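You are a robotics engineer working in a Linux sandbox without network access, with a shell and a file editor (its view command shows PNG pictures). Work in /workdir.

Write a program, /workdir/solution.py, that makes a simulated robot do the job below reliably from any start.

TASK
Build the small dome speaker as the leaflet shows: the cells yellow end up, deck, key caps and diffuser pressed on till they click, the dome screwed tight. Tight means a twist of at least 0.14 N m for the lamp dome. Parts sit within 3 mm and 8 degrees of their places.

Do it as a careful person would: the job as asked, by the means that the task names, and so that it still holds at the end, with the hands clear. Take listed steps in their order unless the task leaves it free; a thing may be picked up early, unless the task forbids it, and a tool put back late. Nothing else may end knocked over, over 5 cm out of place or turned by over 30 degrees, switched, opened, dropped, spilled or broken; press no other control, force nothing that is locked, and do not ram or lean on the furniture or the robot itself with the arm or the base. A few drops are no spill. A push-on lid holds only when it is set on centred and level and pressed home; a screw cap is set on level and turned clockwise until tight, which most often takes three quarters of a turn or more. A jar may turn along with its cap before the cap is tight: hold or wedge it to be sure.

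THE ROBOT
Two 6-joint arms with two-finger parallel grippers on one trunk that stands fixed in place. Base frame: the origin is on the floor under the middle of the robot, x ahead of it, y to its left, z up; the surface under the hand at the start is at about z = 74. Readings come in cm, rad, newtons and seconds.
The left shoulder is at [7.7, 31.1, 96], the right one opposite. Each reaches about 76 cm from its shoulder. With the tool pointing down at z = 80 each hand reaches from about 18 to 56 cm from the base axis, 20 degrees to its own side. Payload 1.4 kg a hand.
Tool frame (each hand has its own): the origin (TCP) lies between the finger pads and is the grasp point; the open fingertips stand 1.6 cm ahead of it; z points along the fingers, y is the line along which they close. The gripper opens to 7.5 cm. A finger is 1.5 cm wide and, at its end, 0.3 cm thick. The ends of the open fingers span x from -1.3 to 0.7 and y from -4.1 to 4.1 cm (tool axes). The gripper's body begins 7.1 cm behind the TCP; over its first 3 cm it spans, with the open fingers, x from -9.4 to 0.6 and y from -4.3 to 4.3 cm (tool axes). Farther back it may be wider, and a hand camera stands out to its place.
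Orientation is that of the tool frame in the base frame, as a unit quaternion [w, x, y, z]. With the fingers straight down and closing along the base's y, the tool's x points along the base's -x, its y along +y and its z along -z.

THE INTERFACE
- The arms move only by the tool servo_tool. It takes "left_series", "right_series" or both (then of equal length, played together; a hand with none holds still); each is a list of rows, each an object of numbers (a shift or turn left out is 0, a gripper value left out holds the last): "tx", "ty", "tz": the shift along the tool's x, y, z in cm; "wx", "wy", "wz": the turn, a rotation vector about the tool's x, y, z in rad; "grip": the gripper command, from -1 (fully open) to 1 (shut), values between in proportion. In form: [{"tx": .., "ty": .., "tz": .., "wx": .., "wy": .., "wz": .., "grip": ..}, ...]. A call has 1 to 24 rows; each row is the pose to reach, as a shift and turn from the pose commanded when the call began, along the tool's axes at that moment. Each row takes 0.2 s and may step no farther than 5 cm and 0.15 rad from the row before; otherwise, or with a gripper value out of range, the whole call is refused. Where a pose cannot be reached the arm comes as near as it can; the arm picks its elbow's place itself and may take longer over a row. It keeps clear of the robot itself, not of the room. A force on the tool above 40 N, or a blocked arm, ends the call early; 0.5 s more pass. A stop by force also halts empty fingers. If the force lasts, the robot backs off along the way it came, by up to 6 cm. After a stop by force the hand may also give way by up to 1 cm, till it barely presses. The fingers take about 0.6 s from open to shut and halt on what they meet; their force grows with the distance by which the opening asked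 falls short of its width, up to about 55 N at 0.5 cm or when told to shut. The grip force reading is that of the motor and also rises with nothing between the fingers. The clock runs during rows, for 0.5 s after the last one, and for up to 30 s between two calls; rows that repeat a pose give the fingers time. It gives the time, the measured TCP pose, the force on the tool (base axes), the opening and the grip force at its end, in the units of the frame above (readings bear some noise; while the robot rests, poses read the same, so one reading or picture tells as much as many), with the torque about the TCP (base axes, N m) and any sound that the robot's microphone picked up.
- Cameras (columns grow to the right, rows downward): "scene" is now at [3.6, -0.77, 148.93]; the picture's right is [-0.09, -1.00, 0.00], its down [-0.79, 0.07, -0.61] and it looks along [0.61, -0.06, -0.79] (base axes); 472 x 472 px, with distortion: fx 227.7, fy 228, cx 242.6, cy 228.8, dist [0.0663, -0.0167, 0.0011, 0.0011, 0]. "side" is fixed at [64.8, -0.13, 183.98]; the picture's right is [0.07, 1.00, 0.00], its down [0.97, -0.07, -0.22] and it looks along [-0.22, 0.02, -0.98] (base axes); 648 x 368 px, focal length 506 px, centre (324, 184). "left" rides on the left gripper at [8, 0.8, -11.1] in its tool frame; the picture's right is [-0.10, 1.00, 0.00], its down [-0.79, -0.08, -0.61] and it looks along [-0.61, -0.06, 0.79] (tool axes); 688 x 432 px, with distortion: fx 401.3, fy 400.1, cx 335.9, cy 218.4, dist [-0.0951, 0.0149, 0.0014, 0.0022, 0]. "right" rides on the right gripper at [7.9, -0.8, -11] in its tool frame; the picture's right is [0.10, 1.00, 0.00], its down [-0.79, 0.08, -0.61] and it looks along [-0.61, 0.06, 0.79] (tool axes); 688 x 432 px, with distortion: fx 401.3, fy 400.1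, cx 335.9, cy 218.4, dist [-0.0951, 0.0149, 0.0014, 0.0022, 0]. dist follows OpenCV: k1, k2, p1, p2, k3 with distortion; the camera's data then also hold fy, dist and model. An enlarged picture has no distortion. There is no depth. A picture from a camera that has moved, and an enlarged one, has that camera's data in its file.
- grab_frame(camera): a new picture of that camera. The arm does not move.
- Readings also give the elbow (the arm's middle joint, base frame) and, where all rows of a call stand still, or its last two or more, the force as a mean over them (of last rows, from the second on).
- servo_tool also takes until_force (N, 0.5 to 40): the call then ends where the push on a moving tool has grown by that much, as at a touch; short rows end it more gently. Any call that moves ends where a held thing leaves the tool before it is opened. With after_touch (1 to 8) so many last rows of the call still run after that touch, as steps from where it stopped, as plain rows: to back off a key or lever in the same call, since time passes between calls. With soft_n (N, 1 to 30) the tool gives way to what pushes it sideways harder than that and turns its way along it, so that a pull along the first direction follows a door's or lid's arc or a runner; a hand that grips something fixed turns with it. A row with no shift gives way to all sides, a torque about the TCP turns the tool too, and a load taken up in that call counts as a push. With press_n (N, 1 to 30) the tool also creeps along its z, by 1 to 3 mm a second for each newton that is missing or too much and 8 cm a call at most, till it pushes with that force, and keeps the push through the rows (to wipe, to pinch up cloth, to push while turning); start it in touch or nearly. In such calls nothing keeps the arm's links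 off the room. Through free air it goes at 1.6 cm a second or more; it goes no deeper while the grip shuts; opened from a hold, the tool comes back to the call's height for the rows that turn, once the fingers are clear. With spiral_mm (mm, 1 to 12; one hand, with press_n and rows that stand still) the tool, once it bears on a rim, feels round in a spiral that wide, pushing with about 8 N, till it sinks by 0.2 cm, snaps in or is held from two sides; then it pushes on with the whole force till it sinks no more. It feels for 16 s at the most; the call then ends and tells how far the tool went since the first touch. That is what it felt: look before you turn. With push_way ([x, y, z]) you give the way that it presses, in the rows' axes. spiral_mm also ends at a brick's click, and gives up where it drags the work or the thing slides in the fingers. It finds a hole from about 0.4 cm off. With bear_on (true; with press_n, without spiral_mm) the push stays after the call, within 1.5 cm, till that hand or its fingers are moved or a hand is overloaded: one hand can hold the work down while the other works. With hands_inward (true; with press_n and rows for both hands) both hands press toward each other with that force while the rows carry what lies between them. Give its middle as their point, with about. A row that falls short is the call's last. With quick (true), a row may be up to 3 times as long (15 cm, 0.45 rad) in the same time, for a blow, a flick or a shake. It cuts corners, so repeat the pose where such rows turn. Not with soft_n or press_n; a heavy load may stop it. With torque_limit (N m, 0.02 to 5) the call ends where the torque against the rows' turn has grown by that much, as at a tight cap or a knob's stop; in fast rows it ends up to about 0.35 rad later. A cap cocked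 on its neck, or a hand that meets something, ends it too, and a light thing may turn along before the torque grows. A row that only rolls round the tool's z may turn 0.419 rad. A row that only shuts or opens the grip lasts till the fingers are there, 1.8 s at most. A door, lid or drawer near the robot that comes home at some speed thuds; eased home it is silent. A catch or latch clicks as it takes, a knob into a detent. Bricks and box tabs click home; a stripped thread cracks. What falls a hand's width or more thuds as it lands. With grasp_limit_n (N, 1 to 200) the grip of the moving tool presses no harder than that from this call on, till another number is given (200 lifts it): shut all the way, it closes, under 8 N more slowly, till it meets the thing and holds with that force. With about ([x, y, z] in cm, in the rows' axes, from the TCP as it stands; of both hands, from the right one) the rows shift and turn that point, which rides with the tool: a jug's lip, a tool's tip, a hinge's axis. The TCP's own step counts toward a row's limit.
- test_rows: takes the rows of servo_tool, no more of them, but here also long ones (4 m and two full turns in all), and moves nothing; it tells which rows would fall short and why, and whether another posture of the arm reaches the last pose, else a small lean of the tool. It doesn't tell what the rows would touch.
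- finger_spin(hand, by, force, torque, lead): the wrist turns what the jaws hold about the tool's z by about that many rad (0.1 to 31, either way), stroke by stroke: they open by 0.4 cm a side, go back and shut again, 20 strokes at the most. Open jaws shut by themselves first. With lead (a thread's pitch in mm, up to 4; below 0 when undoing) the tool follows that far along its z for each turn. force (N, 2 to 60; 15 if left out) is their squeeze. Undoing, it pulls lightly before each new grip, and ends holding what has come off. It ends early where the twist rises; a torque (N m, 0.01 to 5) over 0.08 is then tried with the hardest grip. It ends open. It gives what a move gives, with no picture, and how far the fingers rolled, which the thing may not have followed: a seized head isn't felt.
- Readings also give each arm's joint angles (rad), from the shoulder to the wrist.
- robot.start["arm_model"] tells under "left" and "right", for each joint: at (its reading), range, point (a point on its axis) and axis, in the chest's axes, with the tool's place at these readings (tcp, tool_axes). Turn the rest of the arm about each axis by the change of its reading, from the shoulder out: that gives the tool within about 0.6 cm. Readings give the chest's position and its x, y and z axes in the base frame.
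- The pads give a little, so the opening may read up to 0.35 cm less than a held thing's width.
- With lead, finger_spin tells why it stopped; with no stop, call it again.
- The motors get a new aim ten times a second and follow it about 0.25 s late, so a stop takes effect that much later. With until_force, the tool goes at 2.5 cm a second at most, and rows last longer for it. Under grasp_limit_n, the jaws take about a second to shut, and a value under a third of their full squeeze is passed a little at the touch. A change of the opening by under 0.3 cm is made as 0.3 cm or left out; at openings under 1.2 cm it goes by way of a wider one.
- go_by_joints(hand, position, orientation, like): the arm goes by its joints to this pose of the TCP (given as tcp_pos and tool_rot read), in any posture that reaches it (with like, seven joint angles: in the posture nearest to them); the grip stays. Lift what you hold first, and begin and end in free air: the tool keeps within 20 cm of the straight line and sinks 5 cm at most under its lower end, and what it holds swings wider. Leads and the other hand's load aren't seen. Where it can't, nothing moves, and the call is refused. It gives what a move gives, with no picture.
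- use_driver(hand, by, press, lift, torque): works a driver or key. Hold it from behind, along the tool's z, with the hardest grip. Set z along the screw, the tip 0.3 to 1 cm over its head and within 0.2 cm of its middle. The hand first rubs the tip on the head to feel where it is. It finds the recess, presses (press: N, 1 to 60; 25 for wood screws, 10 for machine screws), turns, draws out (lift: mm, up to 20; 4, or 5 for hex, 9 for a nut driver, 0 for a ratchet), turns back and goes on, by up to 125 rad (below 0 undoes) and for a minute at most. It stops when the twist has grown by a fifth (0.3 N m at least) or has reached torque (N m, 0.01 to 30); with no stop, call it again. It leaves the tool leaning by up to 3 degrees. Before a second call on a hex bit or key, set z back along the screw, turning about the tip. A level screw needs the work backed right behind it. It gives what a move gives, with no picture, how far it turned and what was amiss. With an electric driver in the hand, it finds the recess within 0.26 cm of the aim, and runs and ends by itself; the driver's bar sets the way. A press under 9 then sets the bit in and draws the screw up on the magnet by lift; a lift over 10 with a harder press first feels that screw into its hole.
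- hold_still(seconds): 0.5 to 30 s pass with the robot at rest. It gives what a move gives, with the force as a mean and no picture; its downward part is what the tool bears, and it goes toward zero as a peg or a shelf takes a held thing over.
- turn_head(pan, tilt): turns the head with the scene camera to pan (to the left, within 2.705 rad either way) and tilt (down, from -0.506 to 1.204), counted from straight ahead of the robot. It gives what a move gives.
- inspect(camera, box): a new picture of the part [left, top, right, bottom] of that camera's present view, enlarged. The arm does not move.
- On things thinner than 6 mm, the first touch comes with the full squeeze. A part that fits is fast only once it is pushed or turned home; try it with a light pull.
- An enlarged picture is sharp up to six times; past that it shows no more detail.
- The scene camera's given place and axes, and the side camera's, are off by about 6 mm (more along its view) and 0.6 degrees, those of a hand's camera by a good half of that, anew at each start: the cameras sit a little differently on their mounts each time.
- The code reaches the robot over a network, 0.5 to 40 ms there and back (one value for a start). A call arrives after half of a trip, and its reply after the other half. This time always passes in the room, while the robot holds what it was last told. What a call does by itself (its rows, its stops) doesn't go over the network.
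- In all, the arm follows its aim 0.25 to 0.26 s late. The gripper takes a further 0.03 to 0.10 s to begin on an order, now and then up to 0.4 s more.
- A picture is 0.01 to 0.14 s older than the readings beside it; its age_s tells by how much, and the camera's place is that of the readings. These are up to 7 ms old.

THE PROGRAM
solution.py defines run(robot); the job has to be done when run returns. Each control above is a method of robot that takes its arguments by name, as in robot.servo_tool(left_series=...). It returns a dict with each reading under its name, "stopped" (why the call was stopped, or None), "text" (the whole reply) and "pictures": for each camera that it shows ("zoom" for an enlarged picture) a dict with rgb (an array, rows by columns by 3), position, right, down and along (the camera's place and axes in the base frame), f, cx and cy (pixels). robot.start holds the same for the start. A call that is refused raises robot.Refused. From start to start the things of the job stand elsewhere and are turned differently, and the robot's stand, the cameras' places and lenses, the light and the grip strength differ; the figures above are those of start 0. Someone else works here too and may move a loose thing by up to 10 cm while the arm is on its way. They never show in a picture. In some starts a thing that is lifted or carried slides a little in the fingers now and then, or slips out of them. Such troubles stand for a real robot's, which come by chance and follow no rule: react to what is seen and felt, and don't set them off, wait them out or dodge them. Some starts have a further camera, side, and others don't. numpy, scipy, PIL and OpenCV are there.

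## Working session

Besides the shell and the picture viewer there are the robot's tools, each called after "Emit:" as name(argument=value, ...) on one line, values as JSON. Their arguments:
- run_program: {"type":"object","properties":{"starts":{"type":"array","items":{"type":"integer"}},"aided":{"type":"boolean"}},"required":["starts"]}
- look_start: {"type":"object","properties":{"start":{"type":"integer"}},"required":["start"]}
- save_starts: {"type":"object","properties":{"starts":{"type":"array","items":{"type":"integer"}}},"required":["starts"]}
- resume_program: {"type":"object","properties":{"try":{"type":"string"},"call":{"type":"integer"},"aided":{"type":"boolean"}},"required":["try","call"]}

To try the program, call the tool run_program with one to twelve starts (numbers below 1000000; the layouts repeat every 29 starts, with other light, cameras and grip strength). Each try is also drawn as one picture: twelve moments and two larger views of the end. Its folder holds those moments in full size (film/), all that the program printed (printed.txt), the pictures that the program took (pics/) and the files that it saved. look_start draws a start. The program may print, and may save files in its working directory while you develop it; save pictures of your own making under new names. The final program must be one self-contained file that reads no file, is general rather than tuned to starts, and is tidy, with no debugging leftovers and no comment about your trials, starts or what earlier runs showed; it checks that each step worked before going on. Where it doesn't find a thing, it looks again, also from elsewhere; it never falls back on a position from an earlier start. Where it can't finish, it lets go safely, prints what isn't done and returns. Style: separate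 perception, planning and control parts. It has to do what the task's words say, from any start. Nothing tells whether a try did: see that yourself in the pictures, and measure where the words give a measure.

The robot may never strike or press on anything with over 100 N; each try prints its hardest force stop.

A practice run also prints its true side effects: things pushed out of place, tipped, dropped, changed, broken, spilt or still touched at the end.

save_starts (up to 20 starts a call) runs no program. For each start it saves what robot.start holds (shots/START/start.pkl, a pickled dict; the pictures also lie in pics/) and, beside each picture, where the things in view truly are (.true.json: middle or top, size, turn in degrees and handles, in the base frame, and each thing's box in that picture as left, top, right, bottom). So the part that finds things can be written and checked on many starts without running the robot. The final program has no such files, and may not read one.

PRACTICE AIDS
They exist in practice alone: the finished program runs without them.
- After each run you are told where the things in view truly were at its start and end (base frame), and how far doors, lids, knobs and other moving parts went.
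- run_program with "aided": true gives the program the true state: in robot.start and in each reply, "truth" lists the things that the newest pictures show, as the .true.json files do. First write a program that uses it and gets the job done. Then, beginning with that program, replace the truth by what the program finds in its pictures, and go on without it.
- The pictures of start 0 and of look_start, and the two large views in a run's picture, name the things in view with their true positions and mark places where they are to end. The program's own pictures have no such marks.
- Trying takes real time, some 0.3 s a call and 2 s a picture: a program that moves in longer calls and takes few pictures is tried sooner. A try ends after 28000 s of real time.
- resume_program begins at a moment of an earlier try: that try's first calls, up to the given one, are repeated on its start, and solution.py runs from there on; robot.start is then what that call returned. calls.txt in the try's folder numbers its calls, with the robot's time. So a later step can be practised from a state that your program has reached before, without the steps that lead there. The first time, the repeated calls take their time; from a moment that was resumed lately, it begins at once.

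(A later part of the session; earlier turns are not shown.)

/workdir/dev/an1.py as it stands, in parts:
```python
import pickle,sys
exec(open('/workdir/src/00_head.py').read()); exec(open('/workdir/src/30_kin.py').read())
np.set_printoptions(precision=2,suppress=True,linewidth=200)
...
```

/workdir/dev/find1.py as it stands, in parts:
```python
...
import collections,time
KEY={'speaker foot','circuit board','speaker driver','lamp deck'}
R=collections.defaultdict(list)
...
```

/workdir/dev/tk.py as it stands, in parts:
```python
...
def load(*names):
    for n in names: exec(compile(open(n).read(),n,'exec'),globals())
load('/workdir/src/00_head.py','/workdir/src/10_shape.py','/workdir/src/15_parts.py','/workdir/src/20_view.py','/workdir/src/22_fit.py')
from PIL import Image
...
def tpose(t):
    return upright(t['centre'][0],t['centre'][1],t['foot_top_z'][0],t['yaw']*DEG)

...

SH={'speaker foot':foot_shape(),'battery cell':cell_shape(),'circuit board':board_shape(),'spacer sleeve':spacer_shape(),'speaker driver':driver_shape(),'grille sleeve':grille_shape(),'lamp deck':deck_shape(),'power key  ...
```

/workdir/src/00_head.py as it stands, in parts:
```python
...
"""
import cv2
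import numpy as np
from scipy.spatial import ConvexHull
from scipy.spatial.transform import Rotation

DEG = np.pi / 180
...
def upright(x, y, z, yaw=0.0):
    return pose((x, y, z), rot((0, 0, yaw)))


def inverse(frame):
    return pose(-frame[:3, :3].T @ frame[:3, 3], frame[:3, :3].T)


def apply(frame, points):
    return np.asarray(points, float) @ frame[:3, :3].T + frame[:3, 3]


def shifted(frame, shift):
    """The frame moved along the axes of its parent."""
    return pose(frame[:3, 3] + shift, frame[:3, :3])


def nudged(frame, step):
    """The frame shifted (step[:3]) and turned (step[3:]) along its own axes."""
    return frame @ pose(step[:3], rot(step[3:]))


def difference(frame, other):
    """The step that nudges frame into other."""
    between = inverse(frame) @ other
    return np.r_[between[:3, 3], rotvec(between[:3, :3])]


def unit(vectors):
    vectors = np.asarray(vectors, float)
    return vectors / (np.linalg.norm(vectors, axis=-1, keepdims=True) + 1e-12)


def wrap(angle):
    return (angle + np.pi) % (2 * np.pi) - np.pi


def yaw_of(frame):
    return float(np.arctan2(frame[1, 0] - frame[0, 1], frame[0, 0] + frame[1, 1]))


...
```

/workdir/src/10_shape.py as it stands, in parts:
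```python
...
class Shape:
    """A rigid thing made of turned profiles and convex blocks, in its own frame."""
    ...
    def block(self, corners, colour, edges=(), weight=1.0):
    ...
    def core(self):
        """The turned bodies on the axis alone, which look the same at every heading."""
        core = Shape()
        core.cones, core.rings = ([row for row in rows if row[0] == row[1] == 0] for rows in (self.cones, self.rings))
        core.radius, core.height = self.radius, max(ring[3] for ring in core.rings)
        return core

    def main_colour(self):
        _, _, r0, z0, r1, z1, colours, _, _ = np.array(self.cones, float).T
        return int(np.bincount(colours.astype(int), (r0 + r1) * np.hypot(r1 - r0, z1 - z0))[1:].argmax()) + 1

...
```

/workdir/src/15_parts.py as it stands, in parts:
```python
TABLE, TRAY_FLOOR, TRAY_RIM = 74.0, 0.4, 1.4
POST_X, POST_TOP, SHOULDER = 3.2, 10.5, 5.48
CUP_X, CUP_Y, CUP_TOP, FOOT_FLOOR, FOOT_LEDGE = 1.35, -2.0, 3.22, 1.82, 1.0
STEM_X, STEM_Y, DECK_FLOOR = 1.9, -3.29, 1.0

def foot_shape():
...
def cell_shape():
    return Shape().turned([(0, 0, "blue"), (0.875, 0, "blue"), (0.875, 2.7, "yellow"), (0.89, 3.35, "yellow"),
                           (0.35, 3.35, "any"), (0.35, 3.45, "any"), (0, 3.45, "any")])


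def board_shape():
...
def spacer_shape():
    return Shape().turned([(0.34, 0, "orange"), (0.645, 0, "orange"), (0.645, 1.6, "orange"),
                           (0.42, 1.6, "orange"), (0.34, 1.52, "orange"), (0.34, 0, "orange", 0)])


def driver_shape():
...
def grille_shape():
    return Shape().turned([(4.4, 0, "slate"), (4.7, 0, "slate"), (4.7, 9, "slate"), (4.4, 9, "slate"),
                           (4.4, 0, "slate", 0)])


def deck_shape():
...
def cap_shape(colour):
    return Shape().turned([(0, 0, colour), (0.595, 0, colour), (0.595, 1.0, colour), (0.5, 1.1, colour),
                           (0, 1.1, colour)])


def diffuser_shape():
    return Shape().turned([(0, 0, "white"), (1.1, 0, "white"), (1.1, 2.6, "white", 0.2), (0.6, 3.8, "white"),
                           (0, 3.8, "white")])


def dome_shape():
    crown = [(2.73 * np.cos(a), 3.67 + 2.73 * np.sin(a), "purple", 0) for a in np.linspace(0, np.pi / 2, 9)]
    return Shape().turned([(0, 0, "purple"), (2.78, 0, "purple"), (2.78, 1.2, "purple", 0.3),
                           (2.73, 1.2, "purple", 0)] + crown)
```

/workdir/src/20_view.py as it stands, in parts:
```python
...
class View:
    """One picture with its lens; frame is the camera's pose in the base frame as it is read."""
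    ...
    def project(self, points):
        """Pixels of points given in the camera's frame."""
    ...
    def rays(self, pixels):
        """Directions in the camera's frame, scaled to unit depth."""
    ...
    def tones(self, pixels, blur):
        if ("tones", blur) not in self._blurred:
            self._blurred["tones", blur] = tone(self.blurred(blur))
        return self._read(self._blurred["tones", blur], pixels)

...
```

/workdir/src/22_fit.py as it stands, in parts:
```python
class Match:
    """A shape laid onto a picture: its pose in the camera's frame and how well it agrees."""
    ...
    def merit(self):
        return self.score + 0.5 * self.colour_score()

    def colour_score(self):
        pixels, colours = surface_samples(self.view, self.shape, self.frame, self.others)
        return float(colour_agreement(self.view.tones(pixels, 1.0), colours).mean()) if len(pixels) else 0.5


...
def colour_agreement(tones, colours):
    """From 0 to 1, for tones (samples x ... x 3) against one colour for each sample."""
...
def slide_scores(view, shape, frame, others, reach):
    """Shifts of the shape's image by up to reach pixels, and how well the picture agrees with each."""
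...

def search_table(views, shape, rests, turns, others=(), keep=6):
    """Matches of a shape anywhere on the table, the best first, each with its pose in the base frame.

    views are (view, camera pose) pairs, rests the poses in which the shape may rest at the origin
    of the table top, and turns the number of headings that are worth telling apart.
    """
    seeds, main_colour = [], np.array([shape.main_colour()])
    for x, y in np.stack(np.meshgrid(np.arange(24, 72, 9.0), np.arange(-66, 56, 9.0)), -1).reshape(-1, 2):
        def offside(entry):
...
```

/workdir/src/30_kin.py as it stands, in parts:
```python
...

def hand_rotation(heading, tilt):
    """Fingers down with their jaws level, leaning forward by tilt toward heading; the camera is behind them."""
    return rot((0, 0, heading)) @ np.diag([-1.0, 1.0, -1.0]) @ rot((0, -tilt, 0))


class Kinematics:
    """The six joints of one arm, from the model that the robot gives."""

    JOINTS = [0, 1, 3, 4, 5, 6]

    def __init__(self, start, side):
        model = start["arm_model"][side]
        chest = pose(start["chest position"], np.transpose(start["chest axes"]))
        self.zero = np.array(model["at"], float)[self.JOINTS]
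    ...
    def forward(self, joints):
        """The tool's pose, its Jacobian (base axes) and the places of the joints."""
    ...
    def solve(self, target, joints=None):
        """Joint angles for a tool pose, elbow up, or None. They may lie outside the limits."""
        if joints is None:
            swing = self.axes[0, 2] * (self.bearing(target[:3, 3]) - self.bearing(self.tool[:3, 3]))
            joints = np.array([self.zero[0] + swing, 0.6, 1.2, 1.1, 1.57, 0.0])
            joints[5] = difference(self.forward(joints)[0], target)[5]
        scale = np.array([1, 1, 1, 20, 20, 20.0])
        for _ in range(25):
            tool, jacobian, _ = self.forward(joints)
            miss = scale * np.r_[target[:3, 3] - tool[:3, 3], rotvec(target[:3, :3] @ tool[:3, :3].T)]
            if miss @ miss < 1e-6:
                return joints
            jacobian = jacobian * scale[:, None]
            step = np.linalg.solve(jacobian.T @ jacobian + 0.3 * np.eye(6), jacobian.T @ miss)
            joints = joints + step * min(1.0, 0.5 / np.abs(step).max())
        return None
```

```bash
cd /workdir; python3 - <<'E'
s=open('src/22_fit.py').read()
a=s.index('def search_table')
s=s[:a]+'''def search_table(views, shape, rests, keyed, others):
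    """Matches of a shape anywhere on the table, the best first, each with its pose in the base frame.

    views are (view, camera pose) pairs, rests the poses in which the shape may rest on the origin of
    the table top, and others the (shape, pose) pairs of the things that are known to be there.
    """
    seeds = [seed for x in np.arange(24, 72, 9.0) for y in np.arange(-66, 56, 9.0)
             for seed in _seeds(views, shape.core(), rests, np.array([x, y, TABLE]))]
    taken = [(apply(place, (0, 0, other.height / 2))[:2], other.radius) for other, place in others]
    matches = []
    for _, place, view, camera in sorted(seeds, key=lambda seed: -seed[0]):
        middle = apply(place, (0, 0, shape.height / 2))[:2]
        if len(matches) == 7 or any(np.hypot(*(middle - at)) < 0.7 * (radius + shape.radius) for at, radius in taken):
            continue
        if all(np.linalg.norm((place - other)[:3, 3]) > 0.7 or place[:3, 2] @ other[:3, 2] < 0.95
               for _, other in matches):
            hiding = [(other, inverse(camera) @ other_place) for other, other_place in others]
            match = _match_any_heading(view, shape, inverse(camera) @ place, keyed, hiding)
            matches.append((match, camera @ match.frame))
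    return sorted(matches, key=lambda entry: -entry[0].merit())


def _seeds(views, shape, rests, spot):
    """The likeliest places of a round shape within a few cm of a spot on the table."""
    def offside(entry):
        pixel = entry[0].project(apply(inverse(entry[1]), spot + (0, 0, shape.height / 2)))
        return np.abs(2 * pixel / (entry[0].width, entry[0].height) - 1).max()

    view, camera = min(views, key=offside)
    square = np.stack(np.meshgrid(*[np.linspace(-5.5, 5.5, 28)] * 2, [min(shape.height, 2) / 2]), -1)
    pixels = view.project(apply(inverse(camera), spot + square.reshape(1, -1, 3)))
    agreement = colour_agreement(view.tones(pixels, 1.0), np.array([shape.main_colour()]))
    if offside((view, camera)) > 1.1 or agreement.max() < 0.6:
        return
    for rest in rests:
        place = shifted(rest, spot)
        frame, middle = inverse(camera) @ place, apply(place, (0, 0, shape.height / 2))
        scale = view.focal[0] / frame[2, 3]
        shifts, scores = slide_scores(view, shape, frame, (), 5.2 * scale)
        for _ in range(2):
            best = shifts[scores.argmax()]
            ray = camera[:3, :3] @ view.rays(view.project(apply(inverse(camera), middle)) + best)
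            found = camera[:3, 3] + ray * (middle[2] - camera[2, 3]) / ray[2]
            yield scores.max(), shifted(place, found - middle), view, camera
            scores = scores * (np.linalg.norm(shifts - best, axis=1) > 1.5 * shape.radius * scale)


def _match_any_heading(view, shape, frame, keyed, others):
    match = Match(view, shape.core(), frame, variances(0.3, 0.3, 0.3, 0.03, 0.03, 0.1), others)
    if not keyed:
        return match
    trials = [match.frame @ upright(0, 0, 0, yaw * DEG) for yaw in range(0, 360, 10 if match.score > 0.35 else 120)]
    trials.sort(key=lambda trial: -slide_scores(view, shape, trial, others, 2)[1].max())
    return max((Match(view, shape, trial, variances(0.2, 0.2, 0.2, 0.02, 0.02, 0.08), others)
                for trial in trials[:4]), key=Match.merit)
'''
s=s.replace("return self.score + 0.5 * self.colour_score()","return self.score * min(1.0, 0.1 + 1.2 * self.colour_score())")
open('src/22_fit.py','w').write(s)
s=open('src/00_head.py').read()
s+='''

def variances(*sigmas):
    return np.diag(np.square(sigmas, dtype=float))


def spread_about(frame, pivot, sigmas):
    """Covariance along a frame's own axes of shifts along, and turns about a pivot in, its parent's axes."""
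    back = frame[:3, :3].T
    carry = np.block([[back, back @ np.cross(np.eye(3), frame[:3, 3] - pivot).T], [np.zeros((3, 3)), back]])
    return carry @ variances(*sigmas) @ carry.T
'''
open('src/00_head.py','w').write(s)
E
cat > src/16_specs.py <<'E'


# A finger in the tool's frame, from its tip up: z, x of its slanted edge, and how far its inner
# and outer faces lie beyond the opening. Its straight edge is at x = FINGER_BACK.
FINGER = np.array([(1.55, -0.5, -0.04, 0.26), (-1.1, -2.92, 0.04, 0.72), (-3.5, -5.12, 0.2, 1.72),
                   (-5.0, -7.2, 0.3, 2.7), (-6.9, -9.4, 0.3, 2.9)])
FINGER_BACK, FINGER_TIP, FULL_GAP = 0.6, 1.55, 7.5


def fingers_shape(gap):
    shape = Shape()
    for side in (-1, 1):
        for level in range(len(FINGER) - 1):
            corners = [(x, side * (gap / 2 + y), z) for z, front, inner, outer in FINGER[level:level + 2]
                       for x, y in ((FINGER_BACK, inner), (FINGER_BACK, outer), (front, outer), (front, inner))]
            edges = [(i, i + 4) for i in range(4)] * (level < 2) + [(i, (i + 1) % 4) for i in range(4)] * (level < 1)
            shape.block(corners, "finger", edges)
    return shape


@dataclass
class Design:
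    """What is known of a part beforehand, in its own frame."""

    name: str
    shape: Shape
    solids: list            # x, y, inner radius, outer radius, bottom, top
    width: float            # between the jaws
    grip_height: float      # of the fingertips
    seat: tuple = (0, 0, 0)  # in the foot's frame
    entry: float = 0.0      # how far over its seat it meets what guides it
    keyed: bool = False     # its heading matters
    clicks: bool = False


def designs():
    """The parts in the leaflet's order."""
    board_top = SHOULDER + 0.16
    deck_top = DECK_SEAT + DECK_FLOOR
    foot = [(0, 0, 0, 4.7, 0, FOOT_FLOOR)]
    for side in (-1, 1):
        foot += [(side * POST_X, 0, 0, 0.58, 0, SHOULDER), (side * POST_X, 0, 0, 0.29, 0, POST_TOP),
                 (side * CUP_X, CUP_Y, 0, 1.29, 0, CUP_TOP)]
    deck = [(0, 0, 0, 4.7, 0, DECK_FLOOR), (0, 0, 2.1, 2.45, 0, 2.1), (0, 0, 0, 0.29, 0, 1.87)]
    deck += [(side * STEM_X, STEM_Y, 0, 0.2, 0, 1.56) for side in (-1, 1)]
    return [
        Design("foot", foot_shape(), foot, 0.58, 8.0, keyed=True),
        *[Design("cell", cell_shape(), [(0, 0, 0, 0.88, 0, 3.45)], 1.75, 2.0,
                 (side * CUP_X, CUP_Y, FOOT_FLOOR), CUP_TOP - FOOT_FLOOR) for side in (-1, 1)],
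        Design("board", board_shape(), [(0, 0, 0, 4, 0, 0.2), (0, 0, 0, 0.95, 0, 1.5)], 1.85, 0.5,
               (0, 0, SHOULDER), POST_TOP - SHOULDER, keyed=True),
        *[Design("spacer", spacer_shape(), [(0, 0, 0, 0.645, 0, 1.6)], 1.29, 0.45,
                 (side * POST_X, 0, board_top), POST_TOP - board_top) for side in (-1, 1)],
        Design("driver", driver_shape(), [(0, 0, 0, 4, 0, 0.3), (0, 0, 0, 1.69, 0, 1.95)], 3.38, 1.05,
               (0, 0, board_top + 1.6), POST_TOP - board_top - 1.6, keyed=True),
        Design("grille", grille_shape(), [(0, 0, 4.4, 4.7, 0, 9)], 0.3, 7.3,
               (0, 0, FOOT_LEDGE), FOOT_FLOOR - FOOT_LEDGE),
        Design("deck", deck_shape(), deck, 4.9, 1.25, (0, 0, DECK_SEAT), POST_TOP - DECK_SEAT,
               keyed=True, clicks=True),
        *[Design(colour + " key cap", cap_shape(colour), [(0, 0, 0, 0.6, 0, 1.1)], 1.19, 0.3,
                 (side * STEM_X, STEM_Y, deck_top), 0.56, clicks=True)
          for side, colour in ((-1, "red"), (1, "yellow"))],
        Design("diffuser", diffuser_shape(), [(0, 0, 0, 1.1, 0, 3.8)], 2.2, 1.4, (0, 0, deck_top), 0.87,
               clicks=True),
        Design("dome", dome_shape(), [(0, 0, 0, 2.78, 0, 5.2), (0, 0, 0, 1.9, 0, 6.4)], 5.46, 1.6,
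               (0, 0, deck_top), 1.1),
    ]
E
sed -i 's/^STEM_X, STEM_Y, DECK_FLOOR = 1.9, -3.29, 1.0/STEM_X, STEM_Y, DECK_FLOOR, DECK_SEAT = 1.9, -3.29, 1.0, 9.6/' src/15_parts.py
sed -i 's/^import cv2/from dataclasses import dataclass\n\nimport cv2/' src/00_head.py
python3 - <<'E'
s=open('/workdir/src/30_kin.py').read()
a=s.index('def hand_rotation'); b=s.index('class Kinematics')
hr=s[a:b]; kin=s[b:]
kin=kin.replace("joints[5] = difference(self.forward(joints)[0], target)[5]","joints[5] = difference(self.forward(joints)[0], target)[5] * (self.axes[5] @ self.tool[:3, 2])")
kin=kin.replace("                return joints\n","                return np.r_[joints[:5], wrap(joints[5])]\n")
open('/workdir/src/05_kin.py','w').write('\n\n'+hr+kin)
E
rm src/30_kin.py
cat > src/25_world.py <<'E'


class Belief:
    """A Kalman filter over named groups of small errors."""

    def __init__(self):
        self.mean, self.covariance, self.slots = np.zeros(0), np.zeros((0, 0)), {}

    def __getitem__(self, key):
        return self.mean[self.slots[key]]

    def renew(self, key, covariance, kept=0.0):
        """Keeps a share of what is known of a group of errors and draws the rest anew."""
        if key not in self.slots:
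            self.slots[key] = slice(len(self.mean), len(self.mean) + len(covariance))
            self.mean, self.covariance = (np.pad(a, (0, len(covariance))) for a in (self.mean, self.covariance))
        slot = self.slots[key]
        self.mean[slot] *= kept
        self.covariance[slot] *= kept
        self.covariance[:, slot] *= kept
        self.loosen(key, (1 - kept ** 2) * covariance)

    def loosen(self, key, covariance):
        self.covariance[self.slots[key], self.slots[key]] += covariance

    def predict(self, camera, node):
        """The pose of a node in a camera's frame, and its covariance."""
        frame, slopes = self._linearised(camera, node)
        return frame, slopes @ self.covariance @ slopes.T

    def update(self, camera, node, seen, information):
        before = self.mean.copy()
        for _ in range(3):
            frame, slopes = self._linearised(camera, node)
            miss = difference(frame, seen) + slopes @ (self.mean - before)
            cross = self.covariance @ slopes.T
            gain = cross @ np.linalg.solve(np.eye(6) + information @ slopes @ cross, information)
            self.mean = before + gain @ miss
            if np.abs(miss).max() < 0.02:
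                break
        self.covariance -= gain @ cross.T
        self.covariance = (self.covariance + self.covariance.T) / 2

    def _linearised(self, camera, node):
        frame, slopes = inverse(camera.pose()) @ node.pose(), np.zeros((6, len(self.mean)))
        for key in set(camera.keys() + node.keys()):
            for i in range(self.slots[key].start, self.slots[key].stop):
                self.mean[i] += 1e-5
                slopes[:, i] = difference(frame, inverse(camera.pose()) @ node.pose()) / 1e-5
                self.mean[i] -= 1e-5
        return frame, slopes


class Node:
    """Something whose pose hangs on that of a parent (None for the base), with an uncertain error."""

    def __init__(self, belief, parent=None, frame=np.eye(4), spread=np.zeros((6, 6))):
        self.belief = belief
        self.attach(parent, frame, spread)

    def attach(self, parent, frame, spread):
        self.parent, self.frame = parent, frame
        self.belief.renew(self, spread)

    def local(self):
        return nudged(self.frame, self.belief[self])

    def pose(self):
        return self.parent.pose() @ self.local() if self.parent else self.local()

    def keys(self):
        return [self] + (self.parent.keys() if self.parent else [])


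class Hand(Node):
    """What is known of one arm: its readings, and how far its tool truly lies from them."""

    WOBBLE = variances(0.035, 0.035, 0.035, 0.0012, 0.0012, 0.0012)   # what joint offsets don't explain
    PLAY = 0.0021                                                     # of the first joint, either way

    def __init__(self, belief, start, side):
        super().__init__(belief, spread=self.WOBBLE)
        self.side, self.kinematics, self.slack = side, Kinematics(start, side), 0.0
        belief.renew((self, "joints"), variances(0.02, 0.02, 0.02, 0.06, 0.06, 0.06, 0.001))
        self.joints = np.array(start[side + "_joint angles"], float)[Kinematics.JOINTS]
        self.reading = self._tool_reading(start)
        self.take(start)
        self.lens = View(start["pictures"][side])
        self.camera = Node(belief, self, inverse(self.reading) @ self.lens.frame,
                           variances(0.3, 0.3, 0.3, 0.006, 0.006, 0.006))
        self.fingers = Node(belief, self)

    def _tool_reading(self, reply):
        w, x, y, z = reply[self.side + "_tool_rot"]
        return pose(reply[self.side + "_tcp_pos"], Rotation.from_quat([x, y, z, w]).as_matrix())

    def take(self, reply):
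        self.gap = reply[self.side + "_finger_gap"]
        self.force, self.torque = np.array(reply[self.side + "_ft_force"]), np.array(reply[self.side + "_torque"])
        self.move_to(self._tool_reading(reply), np.array(reply[self.side + "_joint angles"])[Kinematics.JOINTS])

    def move_to(self, reading, guess):
        joints = self.kinematics.solve(reading, guess)
        joints = guess if joints is None else joints
        step = difference(self.reading, reading)
        travel = max(np.linalg.norm(step[:3]) + 15 * np.linalg.norm(step[3:]) - 0.05, 0.0)
        self.belief.renew(self, self.WOBBLE, np.exp(-travel / 12))
        self.slack = float(np.clip(self.slack + (joints[0] - self.joints[0]) / self.PLAY, -1, 1))
        self.reading, self.joints = reading, joints

    def offsets(self):
        """True joint angles less those that are read."""
        errors = self.belief[self, "joints"]
        return errors[:6] - np.eye(6)[0] * self.slack * (self.PLAY + errors[6])

    def pose(self):
        return nudged(self.kinematics.forward(self.joints + self.offsets())[0], self.belief[self])

    def keys(self):
        return [self, (self, "joints")]

    def joints_for(self, tool, guess=None):
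        """The joint readings at which the tool truly has this pose, or None."""
        joints = self.kinematics.solve(nudged(tool, -self.belief[self]), guess)
        return None if joints is None else joints - self.offsets()


class Part(Node):
    def __init__(self, belief, design):
        super().__init__(belief)
        self.design, self.name, self.shape = design, design.name, design.shape
        self.done = False

    def middle(self):
        return apply(self.pose(), (0, 0, self.shape.height / 2))

    def doubt(self, *sigmas):
        """Allows for the part having shifted along, and turned about, its parent's axes."""
        pivot = np.zeros(3) if isinstance(self.parent, Hand) else self.local()[:3, 3]
        self.belief.loosen(self, spread_about(self.local(), pivot, sigmas))


class World:
    """The parts and hands as the cameras have seen them. A part without a parent has not been found."""

    def __init__(self, robot):
        self.robot, self.belief = robot, Belief()
        self.table = Node(self.belief, None, upright(0, 0, TABLE), variances(0, 0, 0.3, 0, 0, 0))
        self.hands = {side: Hand(self.belief, robot.start, side) for side in ("left", "right")}
        self.parts = [Part(self.belief, design) for design in designs()]
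        self.foot = self.parts[0]
        self.head, self.head_lens = None, None

    def take(self, reply):
        for hand in self.hands.values():
            hand.take(reply)

    def known(self, but=()):
        return [part for part in self.parts if part.parent and part not in but]

    def seat(self, part):
        return self.foot.pose() @ pose(part.design.seat)

    def rest(self, part, frame, shift, turn):
        """Takes a part to lie loose at this pose, give or take a shift (cm) and a turn about the vertical."""
        local = inverse(self.table.pose()) @ frame
        part.attach(self.table, local, spread_about(local, local[:3, 3], (shift, shift, 0.15, 0.004, 0.004, turn)))

    # ---- the head camera

    def aim_head(self):
        self.robot.turn_head(pan=-0.1, tilt=1.0)
        self.head_lens = View(self.robot.grab_frame(camera="scene")["pictures"]["scene"])
        self.head = Node(self.belief, None, self.head_lens.frame, variances(0.5, 0.5, 0.7, 0.01, 0.01, 0.01))

    def table_views(self):
        """Enlarged pictures of the head camera that cover the table, each with the camera's pose."""
        views = []
        for y in (33, 7, -19, -46):
            spot = apply(inverse(self.head_lens.frame), (47, y, TABLE + 2))
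            pixel, half = self.head_lens.project(spot), self.head_lens.focal[0] * 20 / spot[2]
            views.append((self._enlarged("scene", pixel - half, pixel + half), self.head.pose()))
        return views

    def find(self, part, views):
        """Searches the table for a part; tells whether it was found."""
        part.parent = None
        others = [(other.shape, other.pose()) for other in self.known()]
        matches = search_table(views, part.shape, [upright(0, 0, TRAY_FLOOR / 2)], part.design.keyed, others)
        matches = [(match, place) for match, place in matches if place[0, 3] < 69]
        if not matches or matches[0][0].merit() < 0.25:
            return False
        match, place = matches[0]
        self.rest(part, upright(*place[:2, 3], TABLE + TRAY_FLOOR / 2, yaw_of(place)), 2.0, 0.2)
        part.doubt(0, 0, 0.15, 0, 0, 0)
        self._accept(self.head, part, match)
        return True

    # ---- the hand cameras

    def _enlarged(self, camera, low, high):
        box = [round(float(value), 1) for value in (*low, *high)]
        return View(self.robot.inspect(camera=camera, box=box)["pictures"]["zoom"])

    def picture(self, hand, points, margin):
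        """A picture of a hand's camera, enlarged to hold these points with a margin (cm) around them."""
        seen = apply(inverse(hand.camera.pose()), points)
        pixels, scale = hand.lens.project(seen), hand.lens.focal[0] / max(np.median(seen[:, 2]), 8)
        size = np.array([hand.lens.width, hand.lens.height], float)
        low, high = np.clip(pixels.min(0) - margin * scale, 0, size), np.clip(pixels.max(0) + margin * scale, 0, size)
        half = size / 2 * min(1.0, max(((high - low) / size).max(), scale / 70, 1 / 6))
        middle = np.clip((low + high) / 2, half, size - half)
        view = self._enlarged(hand.side, middle - half, middle + half)
        hand.move_to(view.frame @ inverse(hand.camera.frame), hand.joints)
        return view

    def picture_of(self, hand, parts):
        doubt = max(np.trace(self.belief.predict(hand.camera, part)[1][:3, :3]) for part in parts) ** 0.5
        points = np.concatenate([apply(part.pose(), part.shape.corners()) for part in parts])
        return self.picture(hand, points, 0.4 + 2 * doubt)

    def sight(self, hand, view, part):
        """Looks for a part where a hand's picture should show it, and learns from it if it is there."""
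        frame, spread = self.belief.predict(hand.camera, part)
        spread = 2 * spread + variances(0.08, 0.08, 0.08, 0.012, 0.012, 0.02)
        match = Match(view, part.shape, frame, spread, self._scenery(hand, view, part))
        good = match.samples > 15 and match.score > 0.3 and match.colour_score() > 0.25
        if good:
            self._accept(hand.camera, part, match)
        return good

    def look(self, hand, parts):
        """Takes one picture of some parts; tells for each whether it was seen."""
        view = self.picture_of(hand, parts)
        return [self.sight(hand, view, part) for part in parts]

    def look_at_fingers(self, hand):
        """Learns where the camera sits on the hand."""
        tips = [(x, y * (hand.gap / 2 + 1), z) for z, x, _, _ in FINGER[:2] for y in (-1, 1)]
        view = self.picture(hand, apply(hand.pose(), tips), 1.5)
        frame, spread = self.belief.predict(hand.camera, hand.fingers)
        match = Match(view, fingers_shape(hand.gap), frame, 2 * spread + variances(*[0.03] * 3, *[0.002] * 3))
        if match.score > 0.3:
            self._accept(hand.camera, hand.fingers, match)
        return match.score > 0.3

    def _scenery(self, hand, view, part):
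        """What else may show in a picture, in the camera's frame."""
        back, here = inverse(hand.camera.pose()), part.middle()
        bodies = [(fingers_shape(each.gap), back @ each.pose()) for each in self.hands.values()
                  if np.linalg.norm(each.pose()[:3, 3] - here) < 16 or each is hand]
        return bodies + [(other.shape, back @ other.pose()) for other in self.known(but=[part])
                         if np.linalg.norm(other.middle() - here) < 9 + other.shape.radius + part.shape.radius]

    def _accept(self, camera, node, match):
        ray, size = inverse(match.frame)[:3, 3], match.shape.radius
        noise = variances(0.012, 0.012, 0.012, *[0.002 + 0.012 / size] * 3)
        noise[:3, :3] += np.outer(ray, ray) * (0.002 + 0.008 / size) ** 2
        information = 0.3 * match.information
        information = np.linalg.solve(np.eye(6) + information @ noise, information)
        frame, spread = self.belief.predict(camera, node)
        miss = difference(frame, match.frame)
        self.surprise = miss @ np.linalg.solve(np.eye(6) + information @ spread, information) @ miss
        self.belief.update(camera, node, match.frame, information)
E
cat > src/30_plan.py <<'E'


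# ======================================================================
# Planning
# ======================================================================

def hand_balls(gap):
    """The gripper, its wrist and its camera as balls (x, y, z, radius) in the tool's frame."""
    balls = []
    for z in (1.55, 1.2, 0.8, 0.3, -0.3, -1.1, -1.9, -2.7, -3.5, -4.3, -5.0, -6.0, -6.9):
        front, inner, outer = (np.interp(-z, -FINGER[:, 0], FINGER[:, i]) for i in (1, 2, 3))
        for x in np.linspace(front, FINGER_BACK, 2 + int((FINGER_BACK - front) / 0.5)):
            balls += [(x, side * (gap / 2 + y), z, 0.0) for side in (-1, 1)
                      for y in np.linspace(max(inner, 0), outer, 2 + int((outer - inner) / 1.2))]
    balls += [(x, y, -8.4, 1.6) for x in np.linspace(-8.4, -0.4, 6) for y in np.linspace(-3.6, 3.6, 6)]
    balls += [(-4.4, 0, z, 4.2) for z in (-12, -16, -20, -24)]
    balls += [(8.6, y, -12.2, 3.0) for y in (-0.8, 0.8)] + [(3.5, 0, -13, 2.0)]
    return np.array(balls)


def part_balls(part):
    """Points on the rims of a part, in its own frame."""
    balls = []
    for x, y, _, radius, bottom, top in part.design.solids:
        angles = np.linspace(0, 2 * np.pi, 6 + int(6 * radius), endpoint=False)
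        for z in np.linspace(bottom, top, 2 + int((top - bottom) / 2)):
            balls += [(x + radius * np.cos(a), y + radius * np.sin(a), z, 0.0) for a in angles]
    return np.array(balls)


def moved_balls(frame, balls):
    return np.c_[apply(frame, balls[:, :3]), balls[:, 3]]


class Room:
    """The free space around one hand."""

    def __init__(self, world, hand, placed=None):
        """placed maps parts to poses that stand in for their present ones, or to None to leave them out."""
        places = {part: part.pose() for part in world.known() if part.parent is not hand} | (placed or {})
        self.parts = [(part, place, inverse(place), np.array(part.design.solids, float).T)
                      for part, place in places.items() if place is not None]
        self.table = world.table.pose()[2, 3]
        other, = (each for each in world.hands.values() if each is not hand)
        elbow, wrist = other.kinematics.forward(other.joints)[2][2:4]
        gripper = hand_balls(other.gap)
        gripper = np.r_[gripper[gripper[:, 3] > 0], gripper[gripper[:, 3] == 0][::12] + (0, 0, 0, 0.7)]
        self.other_arm = np.r_[moved_balls(other.pose(), gripper), np.c_[np.linspace(elbow, wrist, 7), np.full(7, 5.0)]]

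    def clearance(self, balls, floor):
        """How far some balls keep from everything, a plane at floor over the table included."""
        points, radii = balls[:, :3], balls[:, 3]
        least = (points[:, 2] - 1.3 * radii).min() - self.table - floor
        low, high = points.min(0) - 9, points.max(0) + 9
        for part, place, back, (x, y, inner, outer, bottom, top) in self.parts:
            if (place[:2, 3] > low[:2]).all() and (place[:2, 3] < high[:2]).all():
                local = apply(back, points)
                ring = np.hypot(local[:, :1] - x, local[:, 1:2] - y)
                side = np.maximum(np.where(inner > 0, inner - ring, -np.inf), ring - outer)
                over = np.maximum(bottom - local[:, 2:], local[:, 2:] - top)
                distance = np.hypot(np.maximum(side, 0), np.maximum(over, 0)) + np.minimum(np.maximum(side, over), 0)
                least = min(least, (distance.min(1) - radii).min())
        coarse = np.r_[balls[radii > 0], balls[::10]]
        apart = cdist(coarse[:, :3], self.other_arm[:, :3]) - coarse[:, 3:] - self.other_arm[:, 3]
        return min(least, apart.min() - 2.0, FAR_EDGE - (points[:, 0] + radii).max())


FAR_EDGE = 73.0     # the hands stay short of the leaflet and of what stands behind the trays


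def strain(hand, tool):
    """A cost for the arm's posture at a pose of its tool; infinite where it cannot get there."""
    joints = hand.joints_for(tool)
    if joints is None:
        return np.inf
    spare = np.minimum(joints - hand.kinematics.limits[:, 0], hand.kinematics.limits[:, 1] - joints)
    spare[2] -= 0.25
    if spare.min() < 0.04:
        return np.inf
    return float((np.maximum(0, 1 - spare / 0.4) ** 2).sum() * 2 + 0.12 * joints[5] ** 2 + (joints[4] - np.pi / 2) ** 2)


def grip_pose(design, heading, tilt, side):
    """The tool's pose in a part's frame when it holds the part."""
    rotation = hand_rotation(heading, tilt)
    spot = {"foot": (side * POST_X, 0, 0), "grille": 4.55 * side * rotation[:, 1]}.get(design.name, (0, 0, 0))
    pad = np.array([0.5 * np.sin(tilt) - 0.1, 0, FINGER_TIP])
    height = design.grip_height + max((FINGER_BACK - pad[0]) * np.sin(tilt), 0)
    return pose(np.array(spot) + (0, 0, height) - rotation @ pad, rotation)


def opening(design, spare):
    return float(np.clip(design.width + 2 * spare, 1.4, FULL_GAP))


@dataclass
class Transfer:
    """How a part gets to its goal: the hand, its pose on the part, and the part's turn about its axis there."""

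    cost: float
    hand: Hand = None
    grip: np.ndarray = None
    spin: float = 0.0


def plan_transfer(world, hand, part, goal, spins):
    """The best way for a hand to take a part and set it at a goal; spins are (turn, cost) pairs."""
    design, start = part.design, part.pose()
    ends = {"take": (Room(world, hand), hand_balls(opening(design, TAKE_SPARE)), 2.5),
            "leave": (Room(world, hand, {part: None}), hand_balls(opening(design, LEAVE_SPARE)), design.entry + 2.5)}
    known = {}

    def cost_at(end, tool):
        key = end, (tool.round(2) + 0.0).tobytes()
        if key not in known:
            room, balls, lift = ends[end]
            known[key] = strain(hand, tool)
            if np.isfinite(known[key]):
                clearance = room.clearance(moved_balls(tool, balls), 0.0)
                known[key] += 4 * max(0.0, 1 - clearance / 0.6) ** 2 if clearance > 0.1 else np.inf
            if np.isfinite(known[key]):
                known[key] += 0.3 * strain(hand, shifted(tool, (0, 0, lift)))
        return known[key]

    takes = []
    for side in (-1, 1) if design.name in ("foot", "grille") else (1,):
        for heading in np.arange(0, 360, 90 if design.name == "board" else 10) * DEG:
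            for tilt in np.arange(0, 45, 4) * DEG:
                grip = grip_pose(design, heading, tilt, side)
                takes.append((cost_at("take", start @ grip) + 6 * (tilt - 0.07) ** 2, grip))
    best = Transfer(np.inf)
    for take_cost, grip in sorted(takes, key=lambda take: take[0])[:60]:
        for spin, spin_cost in spins:
            if take_cost + spin_cost < best.cost:
                cost = take_cost + spin_cost + cost_at("leave", goal @ upright(0, 0, 0, spin) @ grip)
                if cost < best.cost:
                    best = Transfer(cost, hand, grip, spin)
    return best


TAKE_SPARE, LEAVE_SPARE = 0.6, 0.35     # between each open jaw and the part


def view_pose(point, rotation, distance, angle=22 * DEG):
    """A pose of the tool from which its camera sees a point clear of the fingers."""
    return pose(point - rotation @ (8 - distance * np.sin(angle), 0, distance * np.cos(angle) - 11), rotation)


def plan_view(world, hand, part, heading, tilt):
    """A free pose near this heading and tilt from which a hand's camera sees a part, or None."""
    room, balls = Room(world, hand), hand_balls(FULL_GAP)
    distance = max(19.0, 4.4 * np.hypot(part.shape.radius, part.shape.height / 2))
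    options = [(abs(turn) / 20 + abs(lean) / 10 + back / 4, turn, lean, back) for turn in range(-120, 121, 20)
               for lean in (-20, -10, 0, 10, 20, 30) for back in (0, 3, 6, 10)]
    for _, turn, lean, back in sorted(options):
        tool = view_pose(part.middle(), hand_rotation(heading + turn * DEG, tilt + lean * DEG), distance + back)
        if strain(hand, tool) < 4 and room.clearance(moved_balls(tool, balls), TRAY_RIM) > 2:
            return tool
    return None


def interpolate(hand, start, goal, stride):
    """Joint readings along a straight line, with the turn that the joints would make; None if out of reach."""
    first, last = hand.joints_for(start), hand.joints_for(goal)
    if first is None or last is None:
        return None
    length = max(np.linalg.norm((goal - start)[:3, 3]), 32 * np.linalg.norm(difference(start, goal)[3:]),
                 28 * np.abs(last - first).max())
    path = []
    for share in np.linspace(0, 1, 2 + int(length / stride))[1:]:
        blend = first + share * (last - first) + hand.offsets()
        tool = pose(start[:3, 3] + share * (goal - start)[:3, 3], hand.kinematics.forward(blend)[0][:3, :3])
        joints = hand.joints_for(tool, blend)
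        limits = hand.kinematics.limits
        if joints is None or (joints < limits[:, 0]).any() or (joints > limits[:, 1]).any():
            return None
        path.append((tool, joints))
    return path


def plan_route(world, hand, goal, gap):
    """The lowest free way for a hand and its load: up, across and down. Returns its corners, or None."""
    start, room = hand.pose(), Room(world, hand)
    balls = np.concatenate([hand_balls(hand.gap), hand_balls(gap)[::3]]
                           + [moved_balls(part.local(), part_balls(part)) for part in world.parts if part.parent is hand])

    def clearance(tool):
        return room.clearance(moved_balls(tool, balls), TRAY_RIM - 0.5)

    def is_free(first, last, margin):
        path = interpolate(hand, first, last, 1.2)
        return path is not None and all(clearance(tool) >= margin for tool, _ in path[::2] + path[1::2])

    def corners_over(end):
        margin, inward = min(1.0, clearance(end) - 0.2), np.r_[unit(hand.kinematics.base - end[:2, 3]), 0]
        for height in (0, 1.5, 3, 5, 7.5, 10, 13, 17):
            for pull in (0, 3, 6):
                corner = shifted(end, pull * inward + (0, 0, height))
                if np.isfinite(strain(hand, corner)) or not height + pull:
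                    if clearance(corner) >= 1.0 and is_free(end, corner, margin):
                        yield height + pull, corner
                    break

    pairs = [(a + b, up, down) for (a, up), (b, down) in product(corners_over(start), corners_over(goal))]
    for _, up, down in sorted(pairs, key=lambda pair: pair[0]):
        if is_free(up, down, 1.0):
            return [up, down, goal]
    return None
E
sed -i 's/^from dataclasses import dataclass/from dataclasses import dataclass\nfrom itertools import product/; s/^from scipy.spatial.transform/from scipy.spatial.distance import cdist\nfrom scipy.spatial.transform/' src/00_head.py
cat > dev/tk2.py <<'E'
import glob,pickle,os,sys,json,time
import numpy as np
np.set_printoptions(precision=2, suppress=True, linewidth=170)
for n in sorted(glob.glob('/workdir/src/*.py')): exec(compile(open(n).read(),n,'exec'),globals())
NAMES={'speaker foot':'foot','battery cell':'cell','circuit board':'board','spacer sleeve':'spacer','speaker driver':'driver','grille sleeve':'grille','lamp deck':'deck','power key cap':'red key cap','light key cap':'yellow key cap','light diffuser':'diffuser','lamp dome':'dome'}
def tpose(t): return upright(t['centre'][0],t['centre'][1],t['foot_top_z'][0],t['yaw']*DEG)
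class Fake:
    def __init__(s,st): s.start=st
def fake_world(s):
    st=pickle.load(open(f'/workdir/shots/{s}/start.pkl','rb')); W=World(Fake(st)); T={}
    for f in glob.glob(f'/workdir/shots/{s}/pics/*.true.json'):
        for t in json.load(open(f))['things']: T[(t['name'],tuple(t['centre']))]=t
    for t in T.values():
        p=[p for p in W.parts if p.name==NAMES.get(t['name']) and not p.parent]
        if p: W.rest(p[0],tpose(t),0.1,0.01)
    return W
def put(h,tool):
    j=h.joints_for(tool); h.move_to(h.kinematics.forward(j)[0],j)
def ht(tool): return round(np.degrees(np.arctan2(-tool[0,1],tool[1,1]))),round(np.degrees(np.arcsin(-tool[2,0])))
E
cat > /tmp/t.py <<'E'
import sys; sys.path.insert(0,'/workdir/dev')
from tk2 import *
W=fake_world(6); R=W.hands['right']; L=W.hands['left']
put(L,pose([25,45,98],hand_rotation(0.6,0)))
site=np.array([32,0,82.]); room=Room(W,R)
for az in(40,60,75,90,110):
  for tilt in(20,30,40,50):
    print(az,tilt,end=' ')
    for d in(34,38,42):
        T=view_pose(site,hand_rotation(az*DEG,tilt*DEG),d,20*DEG); b=moved_balls(T,hand_balls(7.5))
        print('|',T[:3,3].round(),'%.1f'%strain(R,T),'near %.1f'%(np.hypot(b[:,0]-32,b[:,1])-b[:,3]).min(),'clr %.1f'%room.clearance(b,1.4),end=' ')
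    print()
E
python3 /tmp/t.py
```

```text
40 20 | [ 24.  -7. 100.] 0.0 near 4.0 clr 23.4 | [ 22.  -8. 104.] 0.1 near 6.6 clr 26.4 | [ 20. -10. 107.] 0.6 near 9.1 clr 29.5 
40 30 | [22. -9. 98.] 0.0 near 9.0 clr 21.3 | [ 19. -11. 101.] 0.0 near 12.0 clr 23.9 | [ 17. -13. 103.] 0.1 near 15.1 clr 26.4 
40 40 | [ 20. -10.  96.] 0.1 near 13.6 clr 18.7 | [ 17. -13.  98.] 0.1 near 17.1 clr 20.7 | [ 14. -15. 100.] 0.2 near 20.6 clr 22.7 
40 50 | [ 18. -12.  93.] 1.4 near 17.3 clr 14.6 | [ 15. -14.  94.] 1.2 near 21.0 clr 16.0 | [ 12. -17.  95.] 1.1 near 24.7 clr 17.4 
60 20 | [ 27.  -9. 100.] 0.0 near 4.0 clr 23.4 | [ 25. -11. 104.] 0.1 near 6.6 clr 26.4 | [ 24. -14. 107.] 0.6 near 9.1 clr 29.5 
60 30 | [ 25. -12.  98.] 0.0 near 9.0 clr 21.3 | [ 24. -14. 101.] 0.1 near 12.0 clr 23.9 | [ 22. -17. 103.] 0.1 near 15.1 clr 26.4 
60 40 | [ 24. -14.  96.] 0.1 near 13.6 clr 18.7 | [ 22. -17.  98.] 0.1 near 17.1 clr 20.7 | [ 20. -20. 100.] 0.2 near 20.6 clr 22.7 
60 50 | [ 23. -16.  93.] 1.4 near 17.3 clr 14.6 | [ 21. -19.  94.] 1.2 near 21.0 clr 16.0 | [ 19. -22.  95.] 1.1 near 24.7 clr 17.4 
75 20 | [ 29. -10. 100.] 0.1 near 4.0 clr 23.4 | [ 29. -13. 104.] 0.3 near 6.6 clr 26.4 | [ 28. -15. 107.] 1.1 near 9.1 clr 29.5 
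75 30 | [ 28. -13.  98.] 0.2 near 9.0 clr 21.3 | [ 28. -16. 101.] 0.2 near 12.0 clr 23.9 | [ 27. -19. 103.] 0.5 near 15.1 clr 26.4 
75 40 | [ 28. -16.  96.] 0.4 near 13.6 clr 18.7 | [ 27. -19.  98.] 0.5 near 17.1 clr 20.7 | [ 26. -22. 100.] 0.6 near 20.6 clr 22.7 
75 50 | [ 27. -18.  93.] 0.8 near 17.3 clr 14.6 | [ 26. -21.  94.] 0.9 near 21.0 clr 16.0 | [ 25. -25.  95.] 1.1 near 24.7 clr 17.4 
90 20 | [ 32. -11. 100.] 0.3 near 4.0 clr 23.4 | [ 32. -13. 104.] 0.9 near 6.6 clr 26.4 | [ 32. -16. 107.] inf near 9.1 clr 29.5 
90 30 | [ 32. -14.  98.] 0.4 near 9.0 clr 21.3 | [ 32. -17. 101.] 0.6 near 12.0 clr 23.9 | [ 32. -20. 103.] 1.4 near 15.1 clr 26.4 
90 40 | [ 32. -16.  96.] 0.6 near 13.6 clr 18.7 | [ 32. -20.  98.] 0.7 near 17.1 clr 20.7 | [ 32. -23. 100.] 1.4 near 20.6 clr 22.7 
90 50 | [ 32. -18.  93.] 1.0 near 17.3 clr 14.6 | [ 32. -22.  94.] 1.1 near 21.0 clr 16.0 | [ 32. -26.  95.] 2.5 near 24.7 clr 17.4 
110 20 | [ 36. -10. 100.] 1.3 near 4.0 clr 23.4 | [ 36. -12. 104.] inf near 6.6 clr 26.4 | [ 37. -15. 107.] inf near 9.1 clr 27.7 
110 30 | [ 37. -13.  98.] 1.1 near 9.0 clr 21.3 | [ 38. -16. 101.] inf near 12.0 clr 19.6 | [ 39. -19. 103.] inf near 15.1 clr 20.8 
110 40 | [ 38. -15.  96.] 1.4 near 13.6 clr 16.3 | [ 39. -19.  98.] inf near 17.1 clr 16.5 | [ 40. -22. 100.] inf near 20.6 clr 17.5 
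110 50 | [ 38. -17.  93.] 3.0 near 17.3 clr 13.8 | [ 40. -21.  94.] inf near 21.0 clr 13.7 | [ 41. -24.  95.] inf near 24.7 clr 14.5 
```

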